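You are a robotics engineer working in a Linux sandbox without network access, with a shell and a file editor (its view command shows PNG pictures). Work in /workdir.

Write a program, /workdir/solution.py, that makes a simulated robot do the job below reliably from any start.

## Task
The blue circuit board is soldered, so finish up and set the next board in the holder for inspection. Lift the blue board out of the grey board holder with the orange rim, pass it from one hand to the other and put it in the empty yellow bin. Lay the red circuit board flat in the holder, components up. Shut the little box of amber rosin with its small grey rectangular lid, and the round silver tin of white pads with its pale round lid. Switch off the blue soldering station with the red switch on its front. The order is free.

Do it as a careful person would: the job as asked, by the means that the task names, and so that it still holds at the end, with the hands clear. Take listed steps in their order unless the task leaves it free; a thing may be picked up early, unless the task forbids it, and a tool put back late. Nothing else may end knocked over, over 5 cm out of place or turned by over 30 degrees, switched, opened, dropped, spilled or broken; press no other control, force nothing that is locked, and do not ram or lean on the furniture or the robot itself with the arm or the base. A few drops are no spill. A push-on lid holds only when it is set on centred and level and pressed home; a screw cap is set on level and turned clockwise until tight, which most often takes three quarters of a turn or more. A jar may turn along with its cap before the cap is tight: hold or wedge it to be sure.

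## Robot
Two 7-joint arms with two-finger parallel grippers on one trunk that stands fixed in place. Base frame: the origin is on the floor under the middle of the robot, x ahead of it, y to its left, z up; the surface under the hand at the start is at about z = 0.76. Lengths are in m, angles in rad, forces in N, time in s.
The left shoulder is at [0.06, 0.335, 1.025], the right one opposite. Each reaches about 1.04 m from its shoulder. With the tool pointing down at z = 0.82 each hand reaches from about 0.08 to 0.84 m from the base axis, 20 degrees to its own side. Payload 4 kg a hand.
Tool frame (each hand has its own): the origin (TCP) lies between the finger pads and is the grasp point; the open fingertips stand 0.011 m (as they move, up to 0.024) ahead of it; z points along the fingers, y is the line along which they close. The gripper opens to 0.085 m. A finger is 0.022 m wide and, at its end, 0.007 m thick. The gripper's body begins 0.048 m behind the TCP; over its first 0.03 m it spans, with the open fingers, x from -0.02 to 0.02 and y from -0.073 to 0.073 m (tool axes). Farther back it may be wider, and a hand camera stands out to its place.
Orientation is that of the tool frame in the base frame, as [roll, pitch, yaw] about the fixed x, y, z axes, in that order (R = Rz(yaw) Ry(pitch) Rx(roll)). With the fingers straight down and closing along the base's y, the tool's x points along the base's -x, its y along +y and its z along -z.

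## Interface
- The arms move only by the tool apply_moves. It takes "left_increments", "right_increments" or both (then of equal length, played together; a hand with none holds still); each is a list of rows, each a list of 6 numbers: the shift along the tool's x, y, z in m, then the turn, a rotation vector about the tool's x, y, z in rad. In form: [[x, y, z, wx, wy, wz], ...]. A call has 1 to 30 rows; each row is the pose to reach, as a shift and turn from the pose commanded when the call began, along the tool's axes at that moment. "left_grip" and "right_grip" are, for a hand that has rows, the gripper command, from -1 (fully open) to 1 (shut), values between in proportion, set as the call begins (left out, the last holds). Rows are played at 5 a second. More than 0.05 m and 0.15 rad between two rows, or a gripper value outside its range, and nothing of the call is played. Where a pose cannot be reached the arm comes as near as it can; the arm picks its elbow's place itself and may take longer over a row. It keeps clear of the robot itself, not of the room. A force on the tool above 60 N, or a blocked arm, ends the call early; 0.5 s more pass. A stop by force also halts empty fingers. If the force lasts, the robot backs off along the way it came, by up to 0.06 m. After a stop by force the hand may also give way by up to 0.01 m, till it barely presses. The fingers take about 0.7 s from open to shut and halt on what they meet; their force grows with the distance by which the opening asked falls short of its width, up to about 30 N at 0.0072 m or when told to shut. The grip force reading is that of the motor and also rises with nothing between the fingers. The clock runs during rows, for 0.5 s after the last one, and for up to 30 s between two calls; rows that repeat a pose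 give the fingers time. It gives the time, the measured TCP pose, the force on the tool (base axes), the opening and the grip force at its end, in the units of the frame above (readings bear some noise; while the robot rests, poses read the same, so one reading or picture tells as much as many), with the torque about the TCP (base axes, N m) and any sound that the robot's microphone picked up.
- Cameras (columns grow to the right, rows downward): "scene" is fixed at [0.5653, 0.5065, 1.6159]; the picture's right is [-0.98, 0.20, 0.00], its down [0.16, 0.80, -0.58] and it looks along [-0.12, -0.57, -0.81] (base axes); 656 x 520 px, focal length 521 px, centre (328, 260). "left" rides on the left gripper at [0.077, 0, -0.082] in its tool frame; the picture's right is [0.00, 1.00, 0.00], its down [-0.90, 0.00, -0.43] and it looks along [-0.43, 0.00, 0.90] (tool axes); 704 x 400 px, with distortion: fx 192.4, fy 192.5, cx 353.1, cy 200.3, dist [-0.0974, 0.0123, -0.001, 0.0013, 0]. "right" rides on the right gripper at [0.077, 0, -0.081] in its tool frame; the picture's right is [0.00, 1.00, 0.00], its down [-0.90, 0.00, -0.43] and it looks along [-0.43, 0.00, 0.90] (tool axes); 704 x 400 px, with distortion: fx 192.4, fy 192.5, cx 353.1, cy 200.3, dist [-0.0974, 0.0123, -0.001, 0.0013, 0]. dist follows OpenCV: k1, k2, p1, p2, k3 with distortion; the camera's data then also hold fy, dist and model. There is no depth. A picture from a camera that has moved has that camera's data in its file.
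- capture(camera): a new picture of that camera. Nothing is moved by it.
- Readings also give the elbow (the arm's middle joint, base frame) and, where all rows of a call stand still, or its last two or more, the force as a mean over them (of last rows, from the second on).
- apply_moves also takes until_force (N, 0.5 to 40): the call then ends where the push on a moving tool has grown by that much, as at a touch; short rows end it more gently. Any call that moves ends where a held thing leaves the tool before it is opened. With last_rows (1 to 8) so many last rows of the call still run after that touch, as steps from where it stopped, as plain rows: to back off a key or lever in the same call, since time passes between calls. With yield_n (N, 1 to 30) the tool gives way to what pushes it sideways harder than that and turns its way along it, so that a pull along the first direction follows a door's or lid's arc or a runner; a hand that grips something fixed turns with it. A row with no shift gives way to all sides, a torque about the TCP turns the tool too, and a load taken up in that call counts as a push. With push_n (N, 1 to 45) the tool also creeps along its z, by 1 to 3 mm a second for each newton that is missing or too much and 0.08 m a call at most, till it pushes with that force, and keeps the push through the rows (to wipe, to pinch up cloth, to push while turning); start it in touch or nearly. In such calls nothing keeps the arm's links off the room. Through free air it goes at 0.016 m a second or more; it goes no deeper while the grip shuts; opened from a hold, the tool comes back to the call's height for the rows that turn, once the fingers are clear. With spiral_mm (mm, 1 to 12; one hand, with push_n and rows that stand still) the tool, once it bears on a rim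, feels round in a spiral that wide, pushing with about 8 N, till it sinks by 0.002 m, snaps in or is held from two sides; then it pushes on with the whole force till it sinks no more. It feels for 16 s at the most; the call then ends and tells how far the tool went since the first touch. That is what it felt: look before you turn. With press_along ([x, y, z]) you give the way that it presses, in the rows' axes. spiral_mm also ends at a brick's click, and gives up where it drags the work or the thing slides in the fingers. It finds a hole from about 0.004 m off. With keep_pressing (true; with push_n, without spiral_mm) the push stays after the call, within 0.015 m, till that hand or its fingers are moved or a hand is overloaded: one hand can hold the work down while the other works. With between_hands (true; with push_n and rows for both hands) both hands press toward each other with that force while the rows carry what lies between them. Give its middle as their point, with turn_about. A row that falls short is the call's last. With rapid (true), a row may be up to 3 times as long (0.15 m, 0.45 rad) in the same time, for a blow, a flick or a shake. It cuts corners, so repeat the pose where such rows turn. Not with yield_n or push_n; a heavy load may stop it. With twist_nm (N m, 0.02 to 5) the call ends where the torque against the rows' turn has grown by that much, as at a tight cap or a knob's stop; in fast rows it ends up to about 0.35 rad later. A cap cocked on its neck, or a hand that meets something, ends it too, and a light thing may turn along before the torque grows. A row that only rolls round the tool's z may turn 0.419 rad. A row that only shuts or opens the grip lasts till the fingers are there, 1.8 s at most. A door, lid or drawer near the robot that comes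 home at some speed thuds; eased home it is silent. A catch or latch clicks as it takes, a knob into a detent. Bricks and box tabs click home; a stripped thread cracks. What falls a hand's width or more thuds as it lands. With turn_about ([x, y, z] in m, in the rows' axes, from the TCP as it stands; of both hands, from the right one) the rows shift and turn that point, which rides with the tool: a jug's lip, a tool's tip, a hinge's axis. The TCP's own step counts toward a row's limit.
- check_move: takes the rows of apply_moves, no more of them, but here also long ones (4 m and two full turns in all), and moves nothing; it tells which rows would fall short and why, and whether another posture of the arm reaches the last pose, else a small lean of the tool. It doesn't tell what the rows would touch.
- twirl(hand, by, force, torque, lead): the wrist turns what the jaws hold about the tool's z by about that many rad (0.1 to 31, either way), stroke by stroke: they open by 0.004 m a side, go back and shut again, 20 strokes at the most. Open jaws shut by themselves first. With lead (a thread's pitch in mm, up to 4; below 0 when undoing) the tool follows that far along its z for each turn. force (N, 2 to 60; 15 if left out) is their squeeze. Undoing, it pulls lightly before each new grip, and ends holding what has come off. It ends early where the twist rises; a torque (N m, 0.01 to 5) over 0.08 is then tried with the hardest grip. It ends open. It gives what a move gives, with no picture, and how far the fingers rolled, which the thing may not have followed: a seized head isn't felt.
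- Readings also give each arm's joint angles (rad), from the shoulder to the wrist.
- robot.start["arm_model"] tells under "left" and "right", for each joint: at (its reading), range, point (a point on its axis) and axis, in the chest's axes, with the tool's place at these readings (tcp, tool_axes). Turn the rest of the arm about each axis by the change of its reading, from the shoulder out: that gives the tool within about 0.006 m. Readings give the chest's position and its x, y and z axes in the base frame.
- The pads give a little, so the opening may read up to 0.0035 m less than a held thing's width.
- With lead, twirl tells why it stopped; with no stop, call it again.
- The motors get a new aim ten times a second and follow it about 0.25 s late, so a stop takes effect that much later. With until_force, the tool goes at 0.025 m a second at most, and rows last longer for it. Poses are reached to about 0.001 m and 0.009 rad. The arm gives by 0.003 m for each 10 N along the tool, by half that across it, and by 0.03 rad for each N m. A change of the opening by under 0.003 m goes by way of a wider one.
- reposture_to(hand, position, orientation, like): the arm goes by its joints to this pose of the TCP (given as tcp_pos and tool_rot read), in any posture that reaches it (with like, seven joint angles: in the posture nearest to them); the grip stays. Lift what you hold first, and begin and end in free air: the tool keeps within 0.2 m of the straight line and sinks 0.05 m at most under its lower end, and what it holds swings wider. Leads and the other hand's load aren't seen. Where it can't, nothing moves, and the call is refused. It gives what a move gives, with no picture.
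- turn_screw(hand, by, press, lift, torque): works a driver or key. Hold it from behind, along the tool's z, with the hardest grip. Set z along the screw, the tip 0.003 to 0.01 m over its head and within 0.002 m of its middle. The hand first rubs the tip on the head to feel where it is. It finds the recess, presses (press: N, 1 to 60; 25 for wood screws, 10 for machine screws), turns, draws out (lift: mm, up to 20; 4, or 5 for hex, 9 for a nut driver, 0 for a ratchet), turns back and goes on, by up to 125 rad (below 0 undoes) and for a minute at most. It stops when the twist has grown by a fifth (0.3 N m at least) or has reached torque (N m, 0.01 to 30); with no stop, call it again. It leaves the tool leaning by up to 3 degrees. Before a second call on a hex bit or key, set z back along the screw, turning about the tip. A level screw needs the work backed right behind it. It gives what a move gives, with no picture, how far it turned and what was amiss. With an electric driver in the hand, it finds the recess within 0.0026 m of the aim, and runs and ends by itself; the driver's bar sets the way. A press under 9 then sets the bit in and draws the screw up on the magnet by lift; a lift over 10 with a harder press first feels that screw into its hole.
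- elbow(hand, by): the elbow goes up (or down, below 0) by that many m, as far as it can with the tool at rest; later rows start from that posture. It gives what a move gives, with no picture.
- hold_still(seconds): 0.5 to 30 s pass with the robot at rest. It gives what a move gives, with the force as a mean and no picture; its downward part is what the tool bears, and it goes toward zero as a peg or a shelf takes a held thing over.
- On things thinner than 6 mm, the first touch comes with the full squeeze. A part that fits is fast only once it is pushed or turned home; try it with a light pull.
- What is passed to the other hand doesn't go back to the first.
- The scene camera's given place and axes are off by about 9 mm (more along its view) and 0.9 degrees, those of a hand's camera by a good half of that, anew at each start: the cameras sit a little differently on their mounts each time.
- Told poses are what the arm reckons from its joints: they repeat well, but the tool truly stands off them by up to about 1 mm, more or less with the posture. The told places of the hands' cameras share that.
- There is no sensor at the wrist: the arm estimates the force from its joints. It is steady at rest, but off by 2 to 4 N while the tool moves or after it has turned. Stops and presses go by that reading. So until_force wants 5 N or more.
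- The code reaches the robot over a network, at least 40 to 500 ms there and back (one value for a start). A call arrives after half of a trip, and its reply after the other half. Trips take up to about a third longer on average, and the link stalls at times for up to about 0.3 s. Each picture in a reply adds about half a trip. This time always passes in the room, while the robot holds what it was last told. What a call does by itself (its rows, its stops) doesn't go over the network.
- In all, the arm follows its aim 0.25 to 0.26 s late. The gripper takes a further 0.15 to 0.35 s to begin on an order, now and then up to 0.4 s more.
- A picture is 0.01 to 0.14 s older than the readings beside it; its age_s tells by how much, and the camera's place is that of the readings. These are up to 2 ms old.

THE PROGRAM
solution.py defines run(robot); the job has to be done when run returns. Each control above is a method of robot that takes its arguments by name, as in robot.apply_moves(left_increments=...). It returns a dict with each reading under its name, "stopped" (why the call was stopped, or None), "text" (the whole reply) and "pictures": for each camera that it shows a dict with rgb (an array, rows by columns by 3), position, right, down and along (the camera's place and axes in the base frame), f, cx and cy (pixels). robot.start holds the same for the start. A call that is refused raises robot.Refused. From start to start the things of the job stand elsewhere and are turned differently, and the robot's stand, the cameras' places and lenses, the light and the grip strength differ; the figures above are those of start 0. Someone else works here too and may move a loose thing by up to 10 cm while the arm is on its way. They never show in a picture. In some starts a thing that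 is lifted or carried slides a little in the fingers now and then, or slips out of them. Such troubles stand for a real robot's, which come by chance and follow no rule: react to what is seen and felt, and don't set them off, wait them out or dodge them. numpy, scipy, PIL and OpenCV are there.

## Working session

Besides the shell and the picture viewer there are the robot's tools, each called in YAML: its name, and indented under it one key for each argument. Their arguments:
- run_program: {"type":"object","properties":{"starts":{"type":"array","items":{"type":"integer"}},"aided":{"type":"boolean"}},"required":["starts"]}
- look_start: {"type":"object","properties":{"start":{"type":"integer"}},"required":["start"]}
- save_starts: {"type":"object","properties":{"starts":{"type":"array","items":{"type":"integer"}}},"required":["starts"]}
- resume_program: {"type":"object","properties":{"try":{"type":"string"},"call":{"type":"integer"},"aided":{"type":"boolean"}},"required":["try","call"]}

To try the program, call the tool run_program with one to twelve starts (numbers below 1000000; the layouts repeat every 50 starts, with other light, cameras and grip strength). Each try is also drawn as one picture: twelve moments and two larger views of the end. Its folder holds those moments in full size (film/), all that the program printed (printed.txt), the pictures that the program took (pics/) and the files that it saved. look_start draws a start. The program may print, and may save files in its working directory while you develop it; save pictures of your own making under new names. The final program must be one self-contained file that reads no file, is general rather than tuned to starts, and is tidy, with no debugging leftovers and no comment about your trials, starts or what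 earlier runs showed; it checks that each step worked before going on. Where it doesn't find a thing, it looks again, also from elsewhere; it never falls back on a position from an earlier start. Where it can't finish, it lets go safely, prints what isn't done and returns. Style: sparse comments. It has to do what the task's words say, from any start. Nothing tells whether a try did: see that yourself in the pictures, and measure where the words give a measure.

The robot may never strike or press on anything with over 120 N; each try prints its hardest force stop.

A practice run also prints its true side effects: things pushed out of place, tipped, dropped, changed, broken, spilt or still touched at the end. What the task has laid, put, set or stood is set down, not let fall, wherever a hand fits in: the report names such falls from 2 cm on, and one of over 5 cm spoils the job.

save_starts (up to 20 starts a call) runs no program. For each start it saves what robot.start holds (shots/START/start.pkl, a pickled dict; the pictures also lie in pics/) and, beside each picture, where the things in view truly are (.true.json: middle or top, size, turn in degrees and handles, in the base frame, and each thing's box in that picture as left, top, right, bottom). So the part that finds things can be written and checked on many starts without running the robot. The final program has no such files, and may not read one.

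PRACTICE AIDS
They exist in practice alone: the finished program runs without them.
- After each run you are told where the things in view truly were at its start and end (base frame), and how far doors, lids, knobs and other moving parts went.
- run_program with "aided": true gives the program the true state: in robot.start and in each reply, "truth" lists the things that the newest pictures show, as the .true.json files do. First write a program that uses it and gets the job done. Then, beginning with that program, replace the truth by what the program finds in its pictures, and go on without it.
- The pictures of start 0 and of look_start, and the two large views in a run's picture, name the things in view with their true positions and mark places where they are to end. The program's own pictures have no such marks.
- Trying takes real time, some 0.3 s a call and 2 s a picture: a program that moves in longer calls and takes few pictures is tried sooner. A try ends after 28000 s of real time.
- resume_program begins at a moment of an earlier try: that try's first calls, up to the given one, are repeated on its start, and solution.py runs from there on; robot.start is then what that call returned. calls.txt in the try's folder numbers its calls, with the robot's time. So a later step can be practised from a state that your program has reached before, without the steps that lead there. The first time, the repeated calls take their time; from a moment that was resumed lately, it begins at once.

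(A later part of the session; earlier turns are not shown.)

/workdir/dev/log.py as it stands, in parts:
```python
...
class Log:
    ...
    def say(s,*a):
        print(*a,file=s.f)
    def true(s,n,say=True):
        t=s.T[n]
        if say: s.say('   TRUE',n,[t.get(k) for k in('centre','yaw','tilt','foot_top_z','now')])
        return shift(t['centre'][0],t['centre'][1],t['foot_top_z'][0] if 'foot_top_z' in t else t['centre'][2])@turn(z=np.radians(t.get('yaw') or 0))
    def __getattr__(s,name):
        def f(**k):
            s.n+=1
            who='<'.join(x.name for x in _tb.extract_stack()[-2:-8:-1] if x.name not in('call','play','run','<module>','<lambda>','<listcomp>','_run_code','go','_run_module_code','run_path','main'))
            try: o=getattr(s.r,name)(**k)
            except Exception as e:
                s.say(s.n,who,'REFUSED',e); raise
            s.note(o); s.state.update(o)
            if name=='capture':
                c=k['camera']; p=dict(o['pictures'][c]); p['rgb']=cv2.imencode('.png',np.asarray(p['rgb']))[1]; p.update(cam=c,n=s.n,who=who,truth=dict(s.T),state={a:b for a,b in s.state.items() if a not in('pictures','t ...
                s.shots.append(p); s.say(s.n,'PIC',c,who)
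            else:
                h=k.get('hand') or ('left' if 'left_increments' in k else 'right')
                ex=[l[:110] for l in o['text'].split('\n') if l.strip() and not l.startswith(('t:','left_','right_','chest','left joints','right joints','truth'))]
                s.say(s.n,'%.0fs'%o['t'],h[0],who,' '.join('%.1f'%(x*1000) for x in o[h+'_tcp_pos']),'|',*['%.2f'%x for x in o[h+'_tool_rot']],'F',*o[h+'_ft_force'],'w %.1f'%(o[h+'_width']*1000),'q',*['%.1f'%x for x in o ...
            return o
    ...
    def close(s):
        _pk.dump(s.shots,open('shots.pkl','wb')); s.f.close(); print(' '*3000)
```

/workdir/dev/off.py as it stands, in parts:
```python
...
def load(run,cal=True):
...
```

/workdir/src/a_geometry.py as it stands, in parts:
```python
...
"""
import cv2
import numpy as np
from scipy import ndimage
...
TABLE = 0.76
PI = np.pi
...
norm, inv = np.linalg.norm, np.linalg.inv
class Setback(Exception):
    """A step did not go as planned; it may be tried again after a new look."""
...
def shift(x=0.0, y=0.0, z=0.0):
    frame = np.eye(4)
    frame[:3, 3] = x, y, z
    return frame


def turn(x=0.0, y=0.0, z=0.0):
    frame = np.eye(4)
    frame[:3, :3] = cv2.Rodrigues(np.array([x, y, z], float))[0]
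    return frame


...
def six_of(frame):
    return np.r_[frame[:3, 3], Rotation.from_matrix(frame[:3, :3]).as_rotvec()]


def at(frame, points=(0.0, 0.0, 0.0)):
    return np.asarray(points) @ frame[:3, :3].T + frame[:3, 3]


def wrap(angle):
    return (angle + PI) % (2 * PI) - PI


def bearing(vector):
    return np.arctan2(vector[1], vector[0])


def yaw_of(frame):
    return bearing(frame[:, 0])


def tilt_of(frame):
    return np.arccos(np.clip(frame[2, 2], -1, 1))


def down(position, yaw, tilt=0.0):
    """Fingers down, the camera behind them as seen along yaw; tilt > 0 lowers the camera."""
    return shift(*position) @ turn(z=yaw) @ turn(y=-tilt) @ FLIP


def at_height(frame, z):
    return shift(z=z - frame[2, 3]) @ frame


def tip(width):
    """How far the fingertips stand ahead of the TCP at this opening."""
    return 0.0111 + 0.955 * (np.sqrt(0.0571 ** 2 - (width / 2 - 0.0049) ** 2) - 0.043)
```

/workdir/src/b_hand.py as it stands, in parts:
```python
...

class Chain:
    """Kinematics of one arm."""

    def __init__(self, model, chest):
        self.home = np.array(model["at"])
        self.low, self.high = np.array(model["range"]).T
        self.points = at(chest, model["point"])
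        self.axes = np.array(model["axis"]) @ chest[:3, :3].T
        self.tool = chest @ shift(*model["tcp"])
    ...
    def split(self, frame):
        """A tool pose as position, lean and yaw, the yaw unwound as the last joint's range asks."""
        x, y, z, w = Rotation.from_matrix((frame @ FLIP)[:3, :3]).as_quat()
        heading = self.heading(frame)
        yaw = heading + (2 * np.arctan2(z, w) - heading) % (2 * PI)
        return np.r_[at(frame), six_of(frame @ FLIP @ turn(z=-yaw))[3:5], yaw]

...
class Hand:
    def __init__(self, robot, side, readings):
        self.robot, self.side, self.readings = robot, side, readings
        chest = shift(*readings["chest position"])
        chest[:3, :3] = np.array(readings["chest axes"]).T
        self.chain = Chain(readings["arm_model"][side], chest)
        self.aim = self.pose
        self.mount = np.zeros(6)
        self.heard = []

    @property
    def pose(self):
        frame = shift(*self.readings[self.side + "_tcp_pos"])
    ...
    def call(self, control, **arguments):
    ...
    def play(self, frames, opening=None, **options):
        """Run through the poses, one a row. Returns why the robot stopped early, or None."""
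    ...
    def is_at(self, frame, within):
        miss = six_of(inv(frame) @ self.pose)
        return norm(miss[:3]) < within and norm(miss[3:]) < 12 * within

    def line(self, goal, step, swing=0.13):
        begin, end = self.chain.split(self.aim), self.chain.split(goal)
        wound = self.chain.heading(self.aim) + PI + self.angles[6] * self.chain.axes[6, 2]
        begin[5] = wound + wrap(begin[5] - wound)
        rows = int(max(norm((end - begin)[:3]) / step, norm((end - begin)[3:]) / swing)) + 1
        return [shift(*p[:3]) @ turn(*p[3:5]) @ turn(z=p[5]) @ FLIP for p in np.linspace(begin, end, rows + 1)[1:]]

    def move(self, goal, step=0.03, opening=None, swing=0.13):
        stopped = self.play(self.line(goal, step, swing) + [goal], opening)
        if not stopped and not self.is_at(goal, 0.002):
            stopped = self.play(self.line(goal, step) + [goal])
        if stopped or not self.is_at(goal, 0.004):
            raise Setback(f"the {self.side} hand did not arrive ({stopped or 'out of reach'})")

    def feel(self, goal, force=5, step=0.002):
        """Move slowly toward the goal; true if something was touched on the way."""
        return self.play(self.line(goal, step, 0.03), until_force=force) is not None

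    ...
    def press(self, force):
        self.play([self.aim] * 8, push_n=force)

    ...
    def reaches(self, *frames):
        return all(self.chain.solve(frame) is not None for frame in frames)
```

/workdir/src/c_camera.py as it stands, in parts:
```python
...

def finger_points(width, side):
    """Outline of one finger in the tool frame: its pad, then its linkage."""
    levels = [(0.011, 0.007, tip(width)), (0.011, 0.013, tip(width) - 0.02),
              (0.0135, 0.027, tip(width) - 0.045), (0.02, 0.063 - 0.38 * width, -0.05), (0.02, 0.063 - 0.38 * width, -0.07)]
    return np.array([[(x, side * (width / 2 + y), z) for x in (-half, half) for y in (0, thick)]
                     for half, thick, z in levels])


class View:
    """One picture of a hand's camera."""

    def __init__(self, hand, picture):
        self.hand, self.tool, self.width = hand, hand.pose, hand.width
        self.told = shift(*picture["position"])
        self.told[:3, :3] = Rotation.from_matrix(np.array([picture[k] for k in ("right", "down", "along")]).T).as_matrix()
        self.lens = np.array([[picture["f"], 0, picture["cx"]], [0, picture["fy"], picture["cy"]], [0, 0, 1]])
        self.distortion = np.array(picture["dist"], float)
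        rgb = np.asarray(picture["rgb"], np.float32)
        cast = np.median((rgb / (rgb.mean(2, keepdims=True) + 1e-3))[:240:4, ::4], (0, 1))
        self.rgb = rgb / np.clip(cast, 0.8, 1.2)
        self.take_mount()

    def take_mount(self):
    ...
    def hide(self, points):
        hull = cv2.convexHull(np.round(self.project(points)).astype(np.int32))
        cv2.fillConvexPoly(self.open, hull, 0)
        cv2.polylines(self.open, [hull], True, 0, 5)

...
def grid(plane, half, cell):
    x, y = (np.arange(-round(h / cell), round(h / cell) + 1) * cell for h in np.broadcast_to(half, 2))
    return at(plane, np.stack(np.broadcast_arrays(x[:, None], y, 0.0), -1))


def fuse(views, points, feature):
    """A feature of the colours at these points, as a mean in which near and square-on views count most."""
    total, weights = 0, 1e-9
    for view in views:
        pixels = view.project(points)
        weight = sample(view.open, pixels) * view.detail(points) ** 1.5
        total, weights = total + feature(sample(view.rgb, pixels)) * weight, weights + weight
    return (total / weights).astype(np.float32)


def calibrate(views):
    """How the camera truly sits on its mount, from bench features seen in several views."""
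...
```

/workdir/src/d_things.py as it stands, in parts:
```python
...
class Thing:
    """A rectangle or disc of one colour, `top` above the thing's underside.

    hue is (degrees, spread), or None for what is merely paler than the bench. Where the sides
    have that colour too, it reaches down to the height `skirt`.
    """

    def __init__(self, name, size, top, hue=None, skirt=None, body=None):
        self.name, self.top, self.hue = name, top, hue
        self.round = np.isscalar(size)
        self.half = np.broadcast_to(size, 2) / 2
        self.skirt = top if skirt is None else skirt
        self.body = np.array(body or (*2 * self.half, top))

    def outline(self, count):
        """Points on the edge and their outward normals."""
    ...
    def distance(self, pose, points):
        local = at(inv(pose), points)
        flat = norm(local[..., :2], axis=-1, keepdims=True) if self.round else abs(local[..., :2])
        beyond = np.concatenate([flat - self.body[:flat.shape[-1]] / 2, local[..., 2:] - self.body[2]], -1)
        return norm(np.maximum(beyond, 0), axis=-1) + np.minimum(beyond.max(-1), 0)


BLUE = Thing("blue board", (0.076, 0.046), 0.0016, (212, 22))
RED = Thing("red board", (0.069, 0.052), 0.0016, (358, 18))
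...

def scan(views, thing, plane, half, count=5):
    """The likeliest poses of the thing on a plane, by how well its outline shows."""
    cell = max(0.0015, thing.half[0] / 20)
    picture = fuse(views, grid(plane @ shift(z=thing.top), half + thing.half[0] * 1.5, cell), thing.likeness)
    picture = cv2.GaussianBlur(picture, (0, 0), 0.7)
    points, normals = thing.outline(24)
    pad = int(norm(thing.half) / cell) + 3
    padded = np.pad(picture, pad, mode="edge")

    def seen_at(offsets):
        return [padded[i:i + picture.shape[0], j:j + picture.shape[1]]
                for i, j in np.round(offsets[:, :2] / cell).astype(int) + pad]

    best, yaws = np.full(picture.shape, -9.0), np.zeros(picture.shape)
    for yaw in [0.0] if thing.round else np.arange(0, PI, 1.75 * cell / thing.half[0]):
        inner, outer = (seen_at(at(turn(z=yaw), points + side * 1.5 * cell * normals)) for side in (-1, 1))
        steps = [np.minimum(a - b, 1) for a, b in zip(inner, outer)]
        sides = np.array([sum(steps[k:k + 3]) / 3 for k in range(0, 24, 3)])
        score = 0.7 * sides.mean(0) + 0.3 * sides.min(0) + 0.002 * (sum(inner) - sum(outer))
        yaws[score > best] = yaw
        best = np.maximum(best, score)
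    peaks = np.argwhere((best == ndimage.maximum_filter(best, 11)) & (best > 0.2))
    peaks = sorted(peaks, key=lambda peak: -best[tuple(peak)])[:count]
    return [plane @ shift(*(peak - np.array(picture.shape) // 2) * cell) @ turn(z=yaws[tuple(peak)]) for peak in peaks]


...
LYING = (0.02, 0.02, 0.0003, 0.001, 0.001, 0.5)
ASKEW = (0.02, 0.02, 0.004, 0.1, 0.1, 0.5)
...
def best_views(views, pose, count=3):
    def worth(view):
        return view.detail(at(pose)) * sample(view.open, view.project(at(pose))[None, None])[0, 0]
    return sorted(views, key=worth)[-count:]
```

```bash
cd /workdir && python3 - <<'E'
s=open('src/d_things.py').read()
a=s.index('BLUE = Thing'); b=s.index('def scan(')
s=s[:a]+'''BLUE = Thing("blue board", (0.076, 0.046), 0.0016, (212, 22), sure=0.6)
RED = Thing("red board", (0.0693, 0.0525), 0.0016, (358, 18), sure=0.55)
HOLDER = Thing("board holder", (0.0922, 0.0617), 0.020, (27, 12), skirt=0.017, body=(0.11, 0.08, 0.026), sure=0.65)
BIN = Thing("yellow bin", (0.18, 0.125), 0.06, (49, 13), skirt=0.0, sure=0.7)
TIN = Thing("tin", 0.0591, 0.022, body=(0.063, 0.063, 0.026), sure=0.6)
TIN_LID = Thing("tin lid", 0.0625, 0.003, sure=0.7)
ROSIN = Thing("rosin box", (0.031, 0.0139), 0.0125, (28, 18), body=(0.034, 0.017, 0.013))
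ROSIN_LID = Thing("rosin lid", (0.0337, 0.0168), 0.004)
STATION = Thing("soldering station", (0.135, 0.112), 0.09, (208, 22), skirt=0.002, sure=0.5)
SWITCH = Thing("red switch", (0.021, 0.0125), 0.004, (0, 20), sure=0.6)
MONITOR = Thing("monitor", (0.03, 0.46), 0.28)

BED = 0.014
BIN_FLOOR = 0.004


'''+s[b:]
s=s.replace('''    have that colour too, it reaches down to the height `skirt`.
''','''    have that colour too, it reaches down to the height `skirt`. The thing counts as seen when
    the share `sure` of its outline matches.
''').replace("skirt=None, body=None):\n        self.name, self.top, self.hue = name, top, hue","skirt=None, body=None, sure=0.8):\n        self.name, self.top, self.hue, self.sure = name, top, hue, sure")
s=s.replace("local[..., 2:] - self.body[2]], -1)","abs(local[..., 2:]) - self.body[2] / 2], -1)").replace("local = at(inv(pose), points)","local = at(inv(pose @ shift(z=self.body[2] / 2)), points)")
s=s.replace("steps = [np.minimum(a - b, 1) for a, b in zip(inner, outer)]","steps = [cv2.patchNaNs(np.minimum(a - b, 1 + 0.05 * (a - b)), 0.15) for a, b in zip(inner, outer)]").replace(" + 0.002 * (sum(inner) - sum(outer))","")
s=s.rstrip()+'''


def search(views, thing, plane, half, slack=LYING):
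    """The best pose of the thing within `half` of the plane's origin, with its matching share."""
    fits = [fit(best_views(views, guess), thing, guess, slack) for guess in scan(views, thing, plane, np.array(half))]
    ranked = [(share - 0.06 * rank, rank) for rank, (_, share) in enumerate(fits)]
    return fits[max(ranked)[1]] if fits else (None, 0.0)


def capacitor(board):
    return np.array([0.009 - board.half[0], board.half[1] - 0.008, 0.0])


def right_way_round(views, board, pose):
    """A board's outline leaves a half turn open: its bright socket and dark chip settle it."""
    def brightness(frame):
        spot = frame @ shift(*board.half - 0.009, 0.005)
        return np.nanmean(fuse(best_views(views, pose), grid(spot, 0.002, 0.001), lambda rgb: np.log(rgb[..., 1] + 8)))
    return max((pose, pose @ turn(z=PI)), key=brightness)


def find_monitor(views):
    """The monitor's pose from the lower edge of its lit screen, or None. Its y runs to the left end."""
    screen_height, border, best = TABLE + 0.08, 0.02, np.zeros((0, 3))
    for view in views:
        lit = cv2.morphologyEx((view.rgb.min(2) > 150).astype(np.uint8), cv2.MORPH_OPEN, np.ones((5, 5)))
        _, labels, stats, _ = cv2.connectedComponentsWithStats(lit)
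        for label in np.flatnonzero(stats[:, cv2.CC_STAT_AREA] > 9000)[1:]:
            edge = cv2.findContours((labels == label).astype(np.uint8), cv2.RETR_EXTERNAL, cv2.CHAIN_APPROX_NONE)[0][0]
            rays = view.rays(edge) @ view.frame[:3, :3].T
            rays = rays[rays[:, 2] < -0.15]
            points = at(view.frame) + rays * (screen_height - view.frame[2, 3]) / rays[:, 2:]
            for a, b in zip(points[::10], points[40::10]):
                across = np.cross(b - a, (0, 0, 1)) / (norm(b - a) + 1e-9)
                behind = (points - a) @ across * np.sign(across[0])
                if abs(across[0]) > 0.8 and (behind < -0.01).mean() < 0.05 and (abs(behind) < 0.003).sum() > len(best):
                    best = points[abs(behind) < 0.003]
    if len(best) < 80:
        return None
    yaw = -np.arctan(np.polyfit(best[:, 1], best[:, 0], 1)[0])
    line = shift(*best.mean(0)) @ turn(z=yaw)
    left_end = at(inv(line), best)[:, 1].max() + border
    return line @ shift(MONITOR.half[0] - 0.002, left_end - MONITOR.half[1], -0.03)


'''
open('src/d_things.py','w').write(s)
s=open('src/c_camera.py').read()
s=s.replace("total, weights = 0, 1e-9","total = weights = 0").replace("return (total / weights).astype(np.float32)","return (total / np.where(weights > 0, weights, np.nan)).astype(np.float32)")
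a=s.index('def finger_points'); b=s.index('class View')
s=s[:a]+s[b:]
open('src/c_camera.py','w').write(s)
s=open('src/b_hand.py').read()
s=s.replace('''class Chain:''','''def finger_points(width, side):
    """Cross-sections of one finger in the tool frame, from its tip to its knuckle."""
    knuckle = 0.063 - 0.38 * width
    levels = [(0.011, 0.007, tip(width)), (0.011, 0.013, tip(width) - 0.02), (0.0135, 0.027, tip(width) - 0.045),
              (0.02, knuckle, -0.05), (0.02, knuckle, -0.07)]
    return np.array([[(x, side * (width / 2 + y), z) for x in (-half, half) for y in (0, thick)]
                     for half, thick, z in levels])


def hand_points(width):
    """Points on the whole hand in the tool frame: fingers, wrist, camera and its mount."""
    fingers = [np.linspace(a, b, 4).reshape(-1, 3) for side in (-1, 1)
               for levels in [finger_points(width, side)] for a, b in zip(levels, levels[1:])]
    wrist = [(0.046 * np.cos(a), 0.046 * np.sin(a), -z) for a in np.arange(12) * PI / 6 for z in np.arange(0.08, 0.36, 0.025)]
    blocks = [(x, side * y, -z) for side in (-1, 0, 1) for x, y, z in
              [(-0.055, 0.025, 0.075), (-0.055, 0.025, 0.11), (0.06, 0.018, 0.08), (0.085, 0.018, 0.068),
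               (0.105, 0.018, 0.085), (0.11, 0.018, 0.115), (0.085, 0.046, 0.135), (0.085, 0.046, 0.165)]]
    return np.vstack([*fingers, wrist, blocks])


class Chain:''')
s=s.replace('''        self.heard = []
''','''        self.heard = []
        self.survey = []
        self.load = self.held = self.held_width = None
''')
s=s.replace('''    def feel(''','''    def settle(self, goal):
        """Move there, then cancel what the joints' friction leaves over by coming down anew."""
        self.move(goal, 0.015)
        for _ in range(2):
            miss = (at(goal, (0, 0, 0.02)) - at(self.pose, (0, 0, 0.02)))[:2]
            if norm(miss) > 0.0005:
                self.play([shift(*miss, z) @ self.aim for z in (0.008, 0.008, 0.004, 0, 0)])

    def rise(self, z, step=0.03):
        if self.pose[2, 3] < z - 0.002:
            self.play(self.line(at_height(self.aim, z), step))

    def feel(''')
open('src/b_hand.py','w').write(s)
E
cat > src/e_bench.py <<'E'
# ---------------------------------------------------------------- looking, picking and carrying

SAFE = 0.89
PARK = {"left": down((0.36, 0.47, 1.02), 1.5), "right": down((0.38, -0.45, 1.02), -1.5)}
SURVEY = {
    "left": [(0.42, 0.33, 0.97, 0.5, 0), (0.42, 0.10, 0.92, 0.3, 0), (0.58, 0.12, 0.90, 0.8, 0),
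             (0.42, 0.05, 0.89, 1.5, 0), (0.55, 0.18, 0.90, 2.3, 0), (0.60, 0.12, 0.90, PI, -0.9),
             (0.50, 0.10, 0.89, PI, -0.4), (0.42, 0.20, 0.94, 4.3, 0)],
    "right": [(0.45, -0.05, 0.90, -0.2, 0), (0.60, -0.10, 0.90, -0.4, 0), (0.60, -0.28, 0.90, -0.6, 0),
              (0.56, -0.36, 0.90, -1.6, 0), (0.52, -0.20, 0.89, -2.4, 0), (0.60, -0.12, 0.89, PI, -0.9),
              (0.52, -0.25, 0.89, PI, -0.4), (0.50, 0.0, 0.90, -4.3, 0)],
}
WHOLE_BENCH = (0.6, 0.02), (0.42, 0.58)


class Bench:
    def __init__(self, robot):
        readings = dict(robot.start)
        self.left, self.right = self.hands = Hand(robot, "left", readings), Hand(robot, "right", readings)
        self.places = {}

    def park(self, hand):
        if not hand.is_at(PARK[hand.side], 0.01):
            hand.rise(0.96)
            hand.move(PARK[hand.side], 0.045)

    def use(self, hand):
        self.park(self.left if hand is self.right else self.right)
        return hand

    def nearer_hand(self, *things):
        for hand in self.hands:
            if hand.load in things:
                return hand
        spots = np.array([at(self.whereabouts(thing)) for thing in things])
        return self.use(min(self.hands, key=lambda hand: norm(spots - hand.chain.shoulder, axis=1).max()))

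    def clearance(self, frames, width, ignore=(), load=np.zeros((0, 3))):
        """The least distance between the known things and a hand at any of these poses."""
        shape = np.vstack([hand_points(width), load])
        points = np.vstack([at(frame, shape) for frame in frames])
        return min([thing.distance(pose, points).min() for thing, pose in self.places.items() if thing not in ignore] + [1.0])

    def travel(self, hand, goal, opening=None):
        """Bring an empty hand to the goal from above."""
        hand.rise(SAFE)
        above = at_height(goal, max(SAFE, goal[2, 3]))
        if self.clearance(hand.line(above, 0.03), hand.width) < 0.005:
            for frame in (hand.aim, above):
                hand.move(shift(x=-0.1) @ frame, 0.04)
        hand.move(above, 0.04, opening)
        if goal[2, 3] < SAFE:
            hand.move(goal)

    def carry(self, hand, goal, ignore=()):
        """Bring the load to the goal, no higher than it takes to clear what is in the way."""
        corners = at(hand.held, hand.load.outline(24)[0] * 1.1)
        ends = [shift(z=TABLE + 0.04 - at(frame, corners)[:, 2].min()) @ frame for frame in (hand.aim, goal)]
        for extra in np.arange(0, 0.09, 0.01):
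            begin, end = (at_height(frame, max(frame[2, 3], low[2, 3] + extra)) for frame, low in zip((hand.aim, goal), ends))
            if self.clearance(hand.line(end, 0.015, begin=begin), hand.width, (hand.load, *ignore), corners) > 0.008:
                break
        for frame in (begin, end, goal):
            if not np.allclose(frame, hand.aim, atol=1e-3):
                hand.move(frame, 0.025)

    def look(self, hand):
        return View(hand, hand.call("capture", camera=hand.side)["pictures"][hand.side])

    def look_past_load(self, hand):
        view = self.look(hand)
        if hand.load:
            view.hide(at(view.tool @ hand.held, hand.load.outline(64)[0] * 1.1))
        return view

    def survey(self, hand):
        """Picture the bench from many sides; the first time, also measure the camera's mount."""
        self.use(hand).rise(SAFE)
        views = []
        for *position, yaw, tilt in SURVEY[hand.side]:
            hand.move(down(position, yaw, tilt), 0.04, None if hand.load else 0.085)
            views.append(self.look_past_load(hand))
        if not hand.survey:
            hand.mount = calibrate(views)
            for view in views:
                view.take_mount()
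        hand.survey = views

    def recognise(self, views, thing, middle, half, askew=False):
        """Search the views for the thing and note its place. Returns its pose, or None."""
        levels = {BLUE: (BED, 0.0, BIN_FLOOR)}.get(thing, (0.0,))
        tries = [(z, LYING) for z in levels] + [(z, ASKEW) for z in (0.005, 0.014, 0.023, 0.032) if askew]
        pose, share = None, 0.0
        for z, slack in tries:
            pose, share = max((pose, share), search(views, thing, shift(*middle, TABLE + z), half, slack), key=lambda found: found[1])
            if share > (thing.sure + 0.9) / 2:
                break
        if share < thing.sure:
            return None
        self.places[thing] = right_way_round(views, thing, pose) if thing in (BLUE, RED) else pose
        return self.places[thing]

    def whereabouts(self, thing):
        """Where the thing was last seen; a thing that is lost is sought all over the bench."""
        for hand in sorted(self.hands, key=lambda hand: hand.is_at(PARK[hand.side], 0.01)):
            if thing not in self.places:
                self.survey(hand)
                self.recognise(hand.survey, thing, *WHOLE_BENCH, askew=True)
        if thing not in self.places:
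            raise Setback(f"the {thing.name} is nowhere to be seen")
        return self.places[thing]

    def viewpoints(self, hand, spot, yaw):
        """Two poses side by side from which the camera sees the spot, as near to this yaw as may be."""
        homeward = (hand.chain.shoulder - spot)[:2] / norm((hand.chain.shoulder - spot)[:2])
        for back in (0, 0.04, -0.04, 0.08, -0.08, 0.12, 0.17):
            for swing in (0, 0.4, -0.4, 0.9, -0.9, 1.5, -1.5, 2.3, -2.3):
                middle = down((*spot[:2] + back * homeward, SAFE), yaw + swing) @ shift(x=-0.06 if hand.load else 0)
                pair = [middle @ shift(y=-0.03), middle @ shift(y=0.03)]
                if at(inv(middle), spot)[0] > -0.015 and self.clearance(pair, 0.085) > 0.012 and hand.reaches(*pair):
                    return pair
        raise Setback("there is no place to look from")

    def inspect(self, hand, spot, yaw=None):
        views = []
        for frame in self.viewpoints(hand, spot, hand.chain.split(hand.aim)[5] if yaw is None else yaw):
            self.travel(hand, frame, None if hand.load else 0.085)
            views.append(self.look_past_load(hand))
        return views

    def locate(self, hand, thing, yaw=None):
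        """Look at the thing closely; if it is not there, look from another side, then everywhere."""
        yaw = hand.chain.split(hand.aim)[5] if yaw is None else yaw
        for _ in range(2):
            spot = at(self.whereabouts(thing))
            self.use(hand)
            for swing in (0.0, 1.6):
                views = self.inspect(hand, spot, yaw + swing)
                pose = self.recognise(views, thing, spot[:2], 0.13, askew=True)
                if pose is not None and norm((at(pose) - spot)[:2]) > 0.02:
                    views = self.inspect(hand, at(pose), yaw + swing)
                    pose = self.recognise(views, thing, at(pose)[:2], 0.03, askew=True)
                if pose is not None:
                    return pose, views
            del self.places[thing]
        raise Setback(f"the {thing.name} could not be made out")

    def choose(self, hand, frames, width, ignore=(), extra=None):
        """Index of the reachable pose with the most room around it and the least turning to get there."""
        now = hand.chain.split(hand.aim)[5]
        costs = []
        for index, frame in enumerate(frames):
            room = self.clearance([frame, at_height(frame, SAFE)], width, ignore)
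            cost = 0.05 * abs(hand.chain.split(frame)[5] - now) + 100 * max(0.0, 0.015 - room)
            costs.append((cost + (extra[index] if extra else 0), index, room))
        for _, index, room in sorted(costs):
            if room > -0.002 and hand.reaches(frames[index], at_height(frames[index], SAFE - 0.02)):
                return index
        return None

    def pick(self, hand, thing, grips, opening, width, costs=None):
        """Take the thing by one of the grips: tool poses in its frame, for the fingers shut on it."""
        pose = self.whereabouts(thing)
        index = self.choose(hand, [pose @ grip for grip in grips], opening, (thing, HOLDER), costs)
        pose, views = self.locate(hand, thing, None if index is None else hand.chain.split(pose @ grips[index])[5])
        index = self.choose(hand, [pose @ grip for grip in grips], opening, (thing, HOLDER), costs)
        if index is None:
            raise Setback(f"the {thing.name} cannot be reached")
        grip = grips[index]
        self.travel(hand, shift(z=0.03) @ pose @ grip, opening)
        views.append(self.look(hand))
        if fit(views[-1:], thing, pose)[1] < 0.7 * thing.sure:
            raise Setback(f"the {thing.name} is no longer where it was")
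        pose = self.places[thing] = fit(views, thing, pose)[0]

        hand.settle(shift(z=0.009) @ pose @ grip)
        goal = shift(z=-0.009) @ hand.aim
        if thing.hue is None:
            growth = tip(width) - tip(opening)
            if hand.feel(shift(z=-growth - 0.004) @ goal):
                goal = at_height(goal, hand.pose[2, 3] + growth + 0.0004)
            hand.move(goal)
        else:
            hand.feel(goal)
        if hand.pose[2, 3] > (pose @ grip)[2, 3] + 0.0025:
            raise Setback(f"the fingers met something beside the {thing.name}")
        if abs(hand.grip(0) - width) > 0.003:
            hand.grip(opening)
            raise Setback(f"the fingers missed the {thing.name}")
        hand.load, hand.held, hand.held_width = thing, inv(hand.pose) @ pose, hand.width
        hand.move(shift(z=0.012) @ hand.aim, 0.005)

    def check_load(self, hand):
        """False if the load is gone; it is then taken to lie under the hand."""
        if hand.load and hand.width < hand.held_width - 0.004:
            self.places[hand.load] = shift(*at(hand.pose @ hand.held)[:2], TABLE)
            hand.load = None
        return hand.load is not None

    def measure_load(self, hand, view):
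        """Find how the load sits in the fingers now."""
        thing = hand.load
        if not self.check_load(hand):
            raise Setback(f"the {thing.name} has slipped out")
        if thing.hue is None:
            slips = [shift(x=x) for x in (0, 0.003, -0.003, 0.006, -0.006)]
            slack = (0.01, 0.01, 0.0002, 0.005, 0.005, 0.005)
        else:
            slips = [shift(x=x) @ turn(z=a) for a in (0, 0.1, -0.1, 0.22, -0.22) for x in (0, 0.004, -0.004)]
            slack = (0.01, 0.01, 0.0005, 0.02, 0.02, 0.5)
        best, best_share = hand.held, 0.0
        for slip in slips:
            held, share = fit([view], thing, slip @ hand.held, slack, held=True)
            if share > best_share + 0.1:
                best, best_share = held, share
        if best_share > 0.4:
            hand.held = best

    def let_go(self, hand):
        self.places[hand.load] = hand.pose @ hand.held
        hand.load = None
        hand.grip(hand.width + 0.011)
        hand.play(hand.line(shift(z=0.03) @ hand.aim, 0.008))

    def put_back(self, hand):
        """Set the load down where it was taken from."""
        goal = self.places[hand.load] @ inv(hand.held)
        self.carry(hand, shift(z=0.015) @ goal)
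        hand.feel(shift(z=-0.07) @ goal)
        self.let_go(hand)


E
cat > src/g_job.py <<'E'
# ---------------------------------------------------------------- the job

def capacitor_grips(board, tilts=(0.0,)):
    """Grips on a board's capacitor and their costs: best is to close toward the board's middle."""
    spot = capacitor(board)
    ways = [(swing, tilt) for tilt in tilts for swing in np.arange(24) * PI / 12]
    grips = [down(spot + (0, 0, 0.0062 + 0.011 * np.sin(abs(tilt)) / 2), bearing(spot) + PI / 2 + swing, tilt) @ shift(z=-tip(0.008))
             for swing, tilt in ways]
    return grips, [abs(np.sin(swing)) + 10 * abs(tilt) for swing, tilt in ways]


class Job(Bench):
    def __init__(self, robot):
        super().__init__(robot)
        self.passed = False
        self.tries = 0

    def take_stock(self):
        for hand in (self.right, self.left):
            if not hand.survey:
                self.survey(hand)
        views = self.left.survey + self.right.survey
        for thing in (STATION, HOLDER, BLUE, RED, BIN, TIN, TIN_LID, ROSIN, ROSIN_LID):
            self.recognise(views, thing, *WHOLE_BENCH)
        monitor = find_monitor(views)
        if monitor is not None:
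            self.places[MONITOR] = monitor

    def switch_off(self):
        station = self.whereabouts(STATION)
        hand = self.use(self.left)
        station = station @ turn(z=PI if station[0, 0] < 0 else 0)
        front = station @ shift(0.002 - STATION.half[0], 0, 0.045) @ turn(y=-PI / 2)

        def look_at_front(sideways):
            self.travel(hand, station @ down((-0.15, sideways, 0.09), PI, -1.0), 0.085)
            return self.look(hand)

        def glow(view):
            display = fuse([view], grid(front @ shift(0.025), (0.012, 0.035), 0.001), lambda rgb: rgb[..., 0] - rgb[..., 2])
            return np.mean(display > 60)

        views = [look_at_front(sideways) for sideways in (0.02, -0.04)]
        if self.tries and glow(views[-1]) < 0.02:
            return
        switch, share = search(views, SWITCH, front @ shift(-0.012), (0.008, 0.045), (0.02, 0.02, 0.004, 0.001, 0.001, 0.5))
        if share < SWITCH.sure:
            raise Setback("the red switch could not be made out")
        off_side = at(switch, (0, 0, SWITCH.top)) - (0, 0, 0.006)
        touch = down(off_side, yaw_of(station) + PI, -0.9) @ shift(-0.011, 0, -tip(0))
        inward = station[:3, 0]
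        hand.move(shift(*-0.04 * inward) @ shift(z=0.02) @ touch, opening=0)
        hand.move(shift(*-0.012 * inward) @ touch)
        hand.feel(shift(*0.012 * inward) @ touch, 8 + 3 * self.tries, 0.001)
        hand.play(hand.line(shift(*-0.05 * inward) @ shift(z=0.02) @ touch, 0.015))
        if glow(look_at_front(-0.04)) > 0.02:
            raise Setback("the station's display is still lit")

    def pass_blue_board(self):
        giver, taker = self.use(self.right), self.left
        if not giver.load:
            grips, costs = capacitor_grips(BLUE, (0.0, 0.15, -0.15, 0.3, -0.3))
            self.pick(giver, BLUE, grips, 0.018, 0.008, costs)
        take = down((0.022, 0, 0.001), 0, -0.95) @ shift(z=-0.009)
        backed = shift(z=-0.06)
        options = []
        for z, x, y, yaw in itertools.product((0.045, 0.065, 0.085), (0.42, 0.49), (0.03, -0.03, -0.09), (1.57, 2.0, 1.2)):
            board = shift(x, y, TABLE + z) @ turn(z=yaw)
            below = min(thing.distance(pose, at(at_height(board, TABLE))) for thing, pose in self.places.items() if thing is not BLUE)
            options.append((z - 0.2 * min(below, 0.06) + 0.002 * abs(yaw - 1.57), board))
        board = next((board for _, board in sorted(options, key=lambda option: option[0])
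                      if self.clearance([board @ take, board @ take @ backed], 0.07, (BLUE,)) > 0.008
                      and giver.reaches(board @ inv(giver.held)) and taker.reaches(board @ take, board @ take @ backed)), None)
        if board is None:
            raise Setback("there is no room to pass the blue board")
        self.carry(giver, board @ inv(giver.held))
        self.measure_load(giver, self.look(giver))
        self.travel(taker, giver.pose @ giver.held @ take @ backed, 0.068)
        self.measure_load(giver, self.look(giver))
        board = giver.pose @ giver.held
        seen, share = fit([self.look(taker)], BLUE, board, (0.002, 0.002, 0.0005, 0.002, 0.002, 0.01))
        board = seen if share > BLUE.sure else board
        if taker.feel(board @ take, 8, 0.005) or abs(taker.grip(0) - 2 * BLUE.half[1]) > 0.004:
            taker.grip(0.068)
            taker.move(taker.aim @ backed)
            raise Setback("the second hand did not get the blue board")
        taker.load, taker.held, taker.held_width = BLUE, inv(taker.pose) @ board, taker.width
        self.passed = True
        self.let_go(giver)
        giver.move(shift(*-0.08 * board[:3, 0]) @ shift(z=0.03) @ giver.aim)

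    def pose_in_bin(self, hand, bin_pose):
        """The tool pose that brings the board to the bin's floor as level as the walls allow."""
        corners = at(hand.held, np.array([(x, y, 0) for x in (-1, 1) for y in (-1, 1)]) * (*BLUE.half, 0))
        shape = np.vstack([hand_points(hand.width + 0.011), corners])
        for pitch, along, yaw in itertools.product(np.arange(0, 1.0, 0.05), (0, -0.02, -0.035), (0, PI, 0.3, PI - 0.3, PI / 2, -PI / 2)):
            frame = turn(z=yaw) @ shift(along) @ turn(y=-pitch) @ inv(hand.held)
            frame = shift(z=BIN_FLOOR - at(frame, corners)[:, 2].min()) @ frame
            points = at(frame, shape)
            inside = (BIN.half - 0.011 - abs(points[:, :2])).min(1) > 0
            clear = np.where(inside, points[:, 2] > BIN_FLOOR - 1e-4, points[:, 2] > BIN.top + 0.006)
            if clear.all() and hand.reaches(bin_pose @ frame, shift(z=0.08) @ bin_pose @ frame):
                return bin_pose @ frame
        raise Setback("the hand does not fit into the bin")

    def bin_blue_board(self):
        if not self.passed:
            self.pass_blue_board()
        hand = self.use(self.left)
        if not hand.load:
            grips, costs = capacitor_grips(BLUE)
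            self.pick(hand, BLUE, grips, 0.018, 0.008, costs)
        goal = self.pose_in_bin(hand, self.whereabouts(BIN))
        self.carry(hand, shift(z=0.068) @ goal)
        bin_pose = self.confirm(hand, BIN)
        goal = self.pose_in_bin(hand, bin_pose)
        self.carry(hand, shift(z=0.068) @ goal)
        if not hand.feel(shift(z=0.008) @ goal, 8, 0.005):
            hand.feel(shift(z=-0.006) @ goal)
        if not self.check_load(hand) or hand.pose[2, 3] > goal[2, 3] + 0.01:
            raise Setback("the blue board was not brought to the bin's floor")
        self.let_go(hand)
        board = self.recognise(self.inspect(hand, at(self.places[BLUE])), BLUE, at(bin_pose)[:2], 0.08, askew=True)
        if board is None or (abs(at(inv(bin_pose) @ board)[:2]) > BIN.half).any():
            raise Setback("the blue board is not seen in the bin")

    def confirm(self, hand, target):
        """One picture before setting down: how the load sits, and where its target stands now."""
        view = self.look(hand)
        self.measure_load(hand, view)
        view.hide(at(view.tool @ hand.held, hand.load.outline(64)[0] * 1.1))
        pose, share = fit([view], target, self.places[target])
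        if share < 0.85 * target.sure:
            if self.recognise([view], target, at(pose)[:2], 0.13) is None:
                self.locate(hand, target)
            raise Setback(f"the {target.name} is no longer where it was")
        self.places[target] = pose
        return pose

    def lean_red_board(self, hand):
        """Set the board down with one long edge in the pocket and the other on the rim."""
        leaning = shift(0, 0.0028 - RED.half[1], BED) @ turn(x=0.1) @ shift(y=RED.half[1])
        if not hand.load:
            grips, costs = capacitor_grips(RED)
            self.pick(hand, RED, grips, 0.018, 0.008, costs)
        ways = [turn(z=yaw) @ leaning for yaw in (0, PI)]
        holder = self.whereabouts(HOLDER)
        index = self.choose(hand, [holder @ way @ inv(hand.held) for way in ways], 0.02, (RED, HOLDER))
        if index is None:
            self.put_back(hand)
            raise Setback("the holder cannot be reached with this grip")
        self.carry(hand, self.peek_pose(hand, shift(z=0.026) @ holder @ ways[index] @ inv(hand.held)))
        holder = self.confirm(hand, HOLDER)
        self.carry(hand, shift(z=0.016) @ holder @ ways[index] @ inv(hand.held))
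        self.measure_load(hand, self.look(hand))
        goal = holder @ ways[index] @ inv(hand.held)
        hand.settle(shift(z=0.01) @ goal)
        hand.feel(shift(z=-0.012) @ hand.aim, step=0.0015)
        if self.check_load(hand):
            self.let_go(hand)

    def peek_pose(self, hand, above):
        """A pose near `above` in which the load does not hide what is under that pose."""
        yaw = hand.chain.split(above)[5]
        reach = 2 * hand.load.half[1] + 0.008
        for swing in (0, 0.6, -0.6, 1.2, -1.2, 1.6, -1.6):
            frame = shift(*at(turn(z=yaw + swing), (reach, 0, 0))) @ above
            if self.clearance([frame], hand.width, (hand.load,), at(hand.held, hand.load.outline(24)[0])) > 0.007 and hand.reaches(frame):
                return frame
        return shift(*at(turn(z=yaw), (0.02, 0, 0.07))) @ above

    def seat_red_board(self):
        if HOLDER.distance(self.whereabouts(HOLDER), at(self.whereabouts(BLUE))) < 0.005:
            raise Setback("the holder is not empty")
        hand = self.nearer_hand(RED, HOLDER)
        if hand.load or HOLDER.distance(self.places[HOLDER], at(self.places[RED])) > 0.005:
            self.lean_red_board(hand)
        fingers = [down((0, 0, tip(0)), yaw) for yaw in (0, PI)]
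        index = self.choose(hand, [shift(z=0.04) @ self.places[HOLDER] @ frame for frame in fingers], 0, (RED, HOLDER))
        yaw = yaw_of(self.places[HOLDER]) + PI * (index or 0)
        holder, views = self.locate(hand, HOLDER, yaw)
        board, share = search(views, RED, holder @ shift(z=BED + 0.002), 0.02, ASKEW)
        lies = inv(holder) @ board if share > 0.4 else None
        if lies is None or abs(lies[0, 3]) > 0.0065 or abs(lies[1, 3]) > 0.009 or abs(lies[1, 0]) > 0.15:
            self.lean_red_board(hand)
            raise Setback("the red board lay askew on the holder")
        side = np.sign(lies[1, 3] - 0.03 * lies[1, 2])
        yaw = yaw_of(holder) + PI * round(wrap(yaw - yaw_of(holder)) / PI)

        def fingertips(y, z):
            return down(at(holder, (lies[0, 3], side * (y + 0.007), z + tip(0))), yaw)

        edge = RED.half[1] + abs(lies[1, 3])
        self.travel(hand, fingertips(edge - 0.006, 0.028), 0)
        hand.feel(fingertips(edge - 0.006, 0.016), step=0.001)
        level = max(hand.pose[2, 3] - tip(0) - holder[2, 3] - 0.0011, 0.0192)
        hand.move(fingertips(edge + 0.004, level + 0.004))
        hand.move(fingertips(edge + 0.004, level), 0.002)
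        hand.feel(fingertips(RED.half[1] - 0.003, level), 8, 0.001)
        hand.move(fingertips(0.007, 0.028))
        hand.feel(fingertips(0.007, 0.010), 10, 0.0015)
        height = hand.pose[2, 3] - tip(0) - holder[2, 3]
        hand.rise(SAFE)
        if height > BED + RED.top + 0.002:
            raise Setback("the red board still rests on the rim")
        holder, views = self.locate(hand, HOLDER, yaw)
        board, share = fit(views, RED, holder @ shift(lies[0, 3], 0, BED), ASKEW)
        if share < 0.4 or tilt_of(board) > 0.06:
            raise Setback("the red board is not seen to lie flat")

    def shut(self, vessel, lid, seat):
        """Set the lid on, centred and level, and press until it snaps home."""
        hand = self.nearer_hand(vessel, lid)
        if not hand.load:
            if lid.round:
                grips = [down((0, 0, tip(0.063)), yaw) for yaw in np.arange(16) * PI / 8]
                self.pick(hand, lid, grips, 0.072, 0.063)
            else:
                ways = [(down((0, 0, tip(width)), yaw), width) for yaw, width in zip(np.arange(4) * PI / 2, (0.017, 0.034) * 2)]
                frames = [self.places[vessel] @ shift(z=seat) @ grip for grip, _ in ways]
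                index = self.choose(hand, frames, 0.04, (vessel, lid), [0.5 * frame[0, 0] for frame in frames])
                if index is None:
                    raise Setback(f"there is no room above the {vessel.name}")
                width = ways[index][1]
                self.pick(hand, lid, [grip for grip, _ in ways[index % 2::2]], width + 0.01, width)
        ways = [turn(z=yaw) @ shift(z=seat) for yaw in np.arange(0, 2 * PI, PI / 8 if lid.round else PI)]
        frames = [self.places[vessel] @ way @ inv(hand.held) for way in ways]
        index = self.choose(hand, frames, hand.width + 0.011, (vessel, lid), None if lid.round else [0.5 * frame[0, 0] for frame in frames])
        if index is None:
            self.put_back(hand)
            raise Setback(f"the {vessel.name} cannot be reached with this grip")
        self.carry(hand, self.peek_pose(hand, shift(z=0.04 - seat) @ frames[index]))
        goal = self.confirm(hand, vessel) @ ways[index] @ inv(hand.held)
        self.carry(hand, shift(z=0.04 - seat) @ goal)
        hand.settle(shift(z=0.006) @ goal)
        hand.heard.clear()
        if not hand.feel(shift(z=-0.011) @ hand.aim, step=0.001) or not self.check_load(hand):
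            raise Setback(f"the {lid.name} did not meet the {vessel.name}")
        hand.press(15)
        if not any("snap" in sound for sound in hand.heard):
            hand.play(hand.line(shift(z=0.025) @ hand.aim, 0.005))
            raise Setback(f"the {lid.name} did not snap home")
        self.let_go(hand)
        pose, share = fit(self.inspect(hand, at(self.places[vessel])), lid, self.places[vessel] @ shift(z=seat))
        if "pop" in hand.heard[-1] or share < 0.5 or norm((at(pose) - at(self.places[vessel]))[:2]) > 0.004:
            raise Setback(f"the {lid.name} is not seen on the {vessel.name}")

    def shut_tin(self):
        self.shut(TIN, TIN_LID, 0.023)

    def shut_rosin(self):
        self.shut(ROSIN, ROSIN_LID, 0.013)

    def attempt(self, step, task):
        """Try a step until it has worked; if it will not, free the hands and say so."""
        for self.tries in range(6):
            try:
                return step()
            except Setback as setback:
                print(f"{task}: {setback}")
                for hand in self.hands:
                    self.check_load(hand)
        print("NOT DONE:", task)
        for hand in self.hands:
            if hand.load:
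                self.put_back(hand)


def run(robot):
    job = Job(robot)
    job.attempt(job.take_stock, "look over the bench")
    job.attempt(job.switch_off, "switch off the soldering station")
    job.attempt(job.shut_tin, "shut the tin")
    job.attempt(job.bin_blue_board, "put the blue board in the bin")
    job.attempt(job.seat_red_board, "lay the red board in the holder")
    job.attempt(job.shut_rosin, "shut the rosin box")
    job.attempt(lambda: [job.park(hand) for hand in job.hands], "take the hands away")
E
python3 - <<'E'
s=open('/workdir/src/b_hand.py').read()
s=s.replace('''    def line(self, goal, step, swing=0.13):
        begin, end = self.chain.split(self.aim), self.chain.split(goal)''','''    def line(self, goal, step, swing=0.13, begin=None):
        begin, end = self.chain.split(self.aim if begin is None else begin), self.chain.split(goal)''')
open('/workdir/src/b_hand.py','w').write(s)
s=open('/workdir/src/a_geometry.py').read()
s=s.replace("import cv2\n","import itertools\n\nimport cv2\n")
open('/workdir/src/a_geometry.py','w').write(s)
E
cat > dev/wrap.py <<'E'

_run=run
_NAMES={'blue board':'blue power board','red board':'salvaged circuit board','board holder':'board holder','yellow bin':'yellow parts bin','tin':'alcohol pad tin','tin lid':'alcohol tin lid','rosin box':'rosin box','rosin lid':'rosin box lid','red switch':'soldering station switch','brush':'dust brush'}
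def run(robot):
    global print, fit
    L=Log(robot); _p=print; last={}
    def print(*a):
        if str(a[0]).strip(): L.say('!!',*a)
        _p(*a)
    def cmp(tag,thing,pose):
        n=_NAMES.get(thing.name); x=''
        if pose is None: return L.say('  ##',tag,thing.name,'NONE',last.pop(thing,None))
        if n in L.T:
            t=L.T[n]; h=(t.get('size') or [0,0,0])[2]
            x='ERR %.1f %.1f %.1f yaw %.1f truetilt %s'%(*(at(pose,(0,0,h/2))-t['centre'])*1000,0 if thing.round else np.degrees(wrap(4*(yaw_of(pose)-np.radians(t.get('yaw') or 0)))/4),t.get('tilt'))
        L.say('  ##',tag,thing.name,'%.1f %.1f %.1f yaw %.1f tilt %.1f'%(*at(pose)*1000,np.degrees(yaw_of(pose)),np.degrees(tilt_of(pose))),x,'shares',last.pop(thing,[])[:8])
    _f=fit
    def fit(views,thing,*a,**k):
        o=_f(views,thing,*a,**k); last.setdefault(thing,[]).append(round(float(o[1]),2))
        who=_tb.extract_stack()[-2].name
        if who not in('search','<listcomp>','measure_load'): cmp('fit:'+who,thing,o[0])
        return o
    _r=Bench.recognise
    def rec(s,views,thing,*a,**k):
        o=_r(s,views,thing,*a,**k); cmp('rec',thing,o); return o
    Bench.recognise=rec
    _m=Bench.measure_load
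    def ml(s,hand,*a,**k):
        h0=hand.held; o=_m(s,hand,*a,**k); L.say('  ## slid',(six_of(hand.held@inv(h0))[3:]*57.3).round(1),((at(hand.held)-at(h0))*1000).round(1)); cmp('held',hand.load,hand.pose@hand.held); return o
    Bench.measure_load=ml
    try: _run(L)
    except Exception: L.say(_tb.format_exc())
    finally:
        for n in _NAMES.values():
            if n in L.T: L.true(n)
        L.close()
E
cat > mk.sh <<'E'
cd /workdir; if [ "$1" = final ]; then cat src/[a-z]_*.py > solution.py; else cat src/[a-z]_*.py dev/log.py dev/wrap.py $1 > solution.py; fi; python3 -c "import solution"
E
sed -i "s/'_run_code','go',/'_run_code','go','attempt','rec','ml',/" dev/log.py; sh mk.sh
```

```text
(no output)
```

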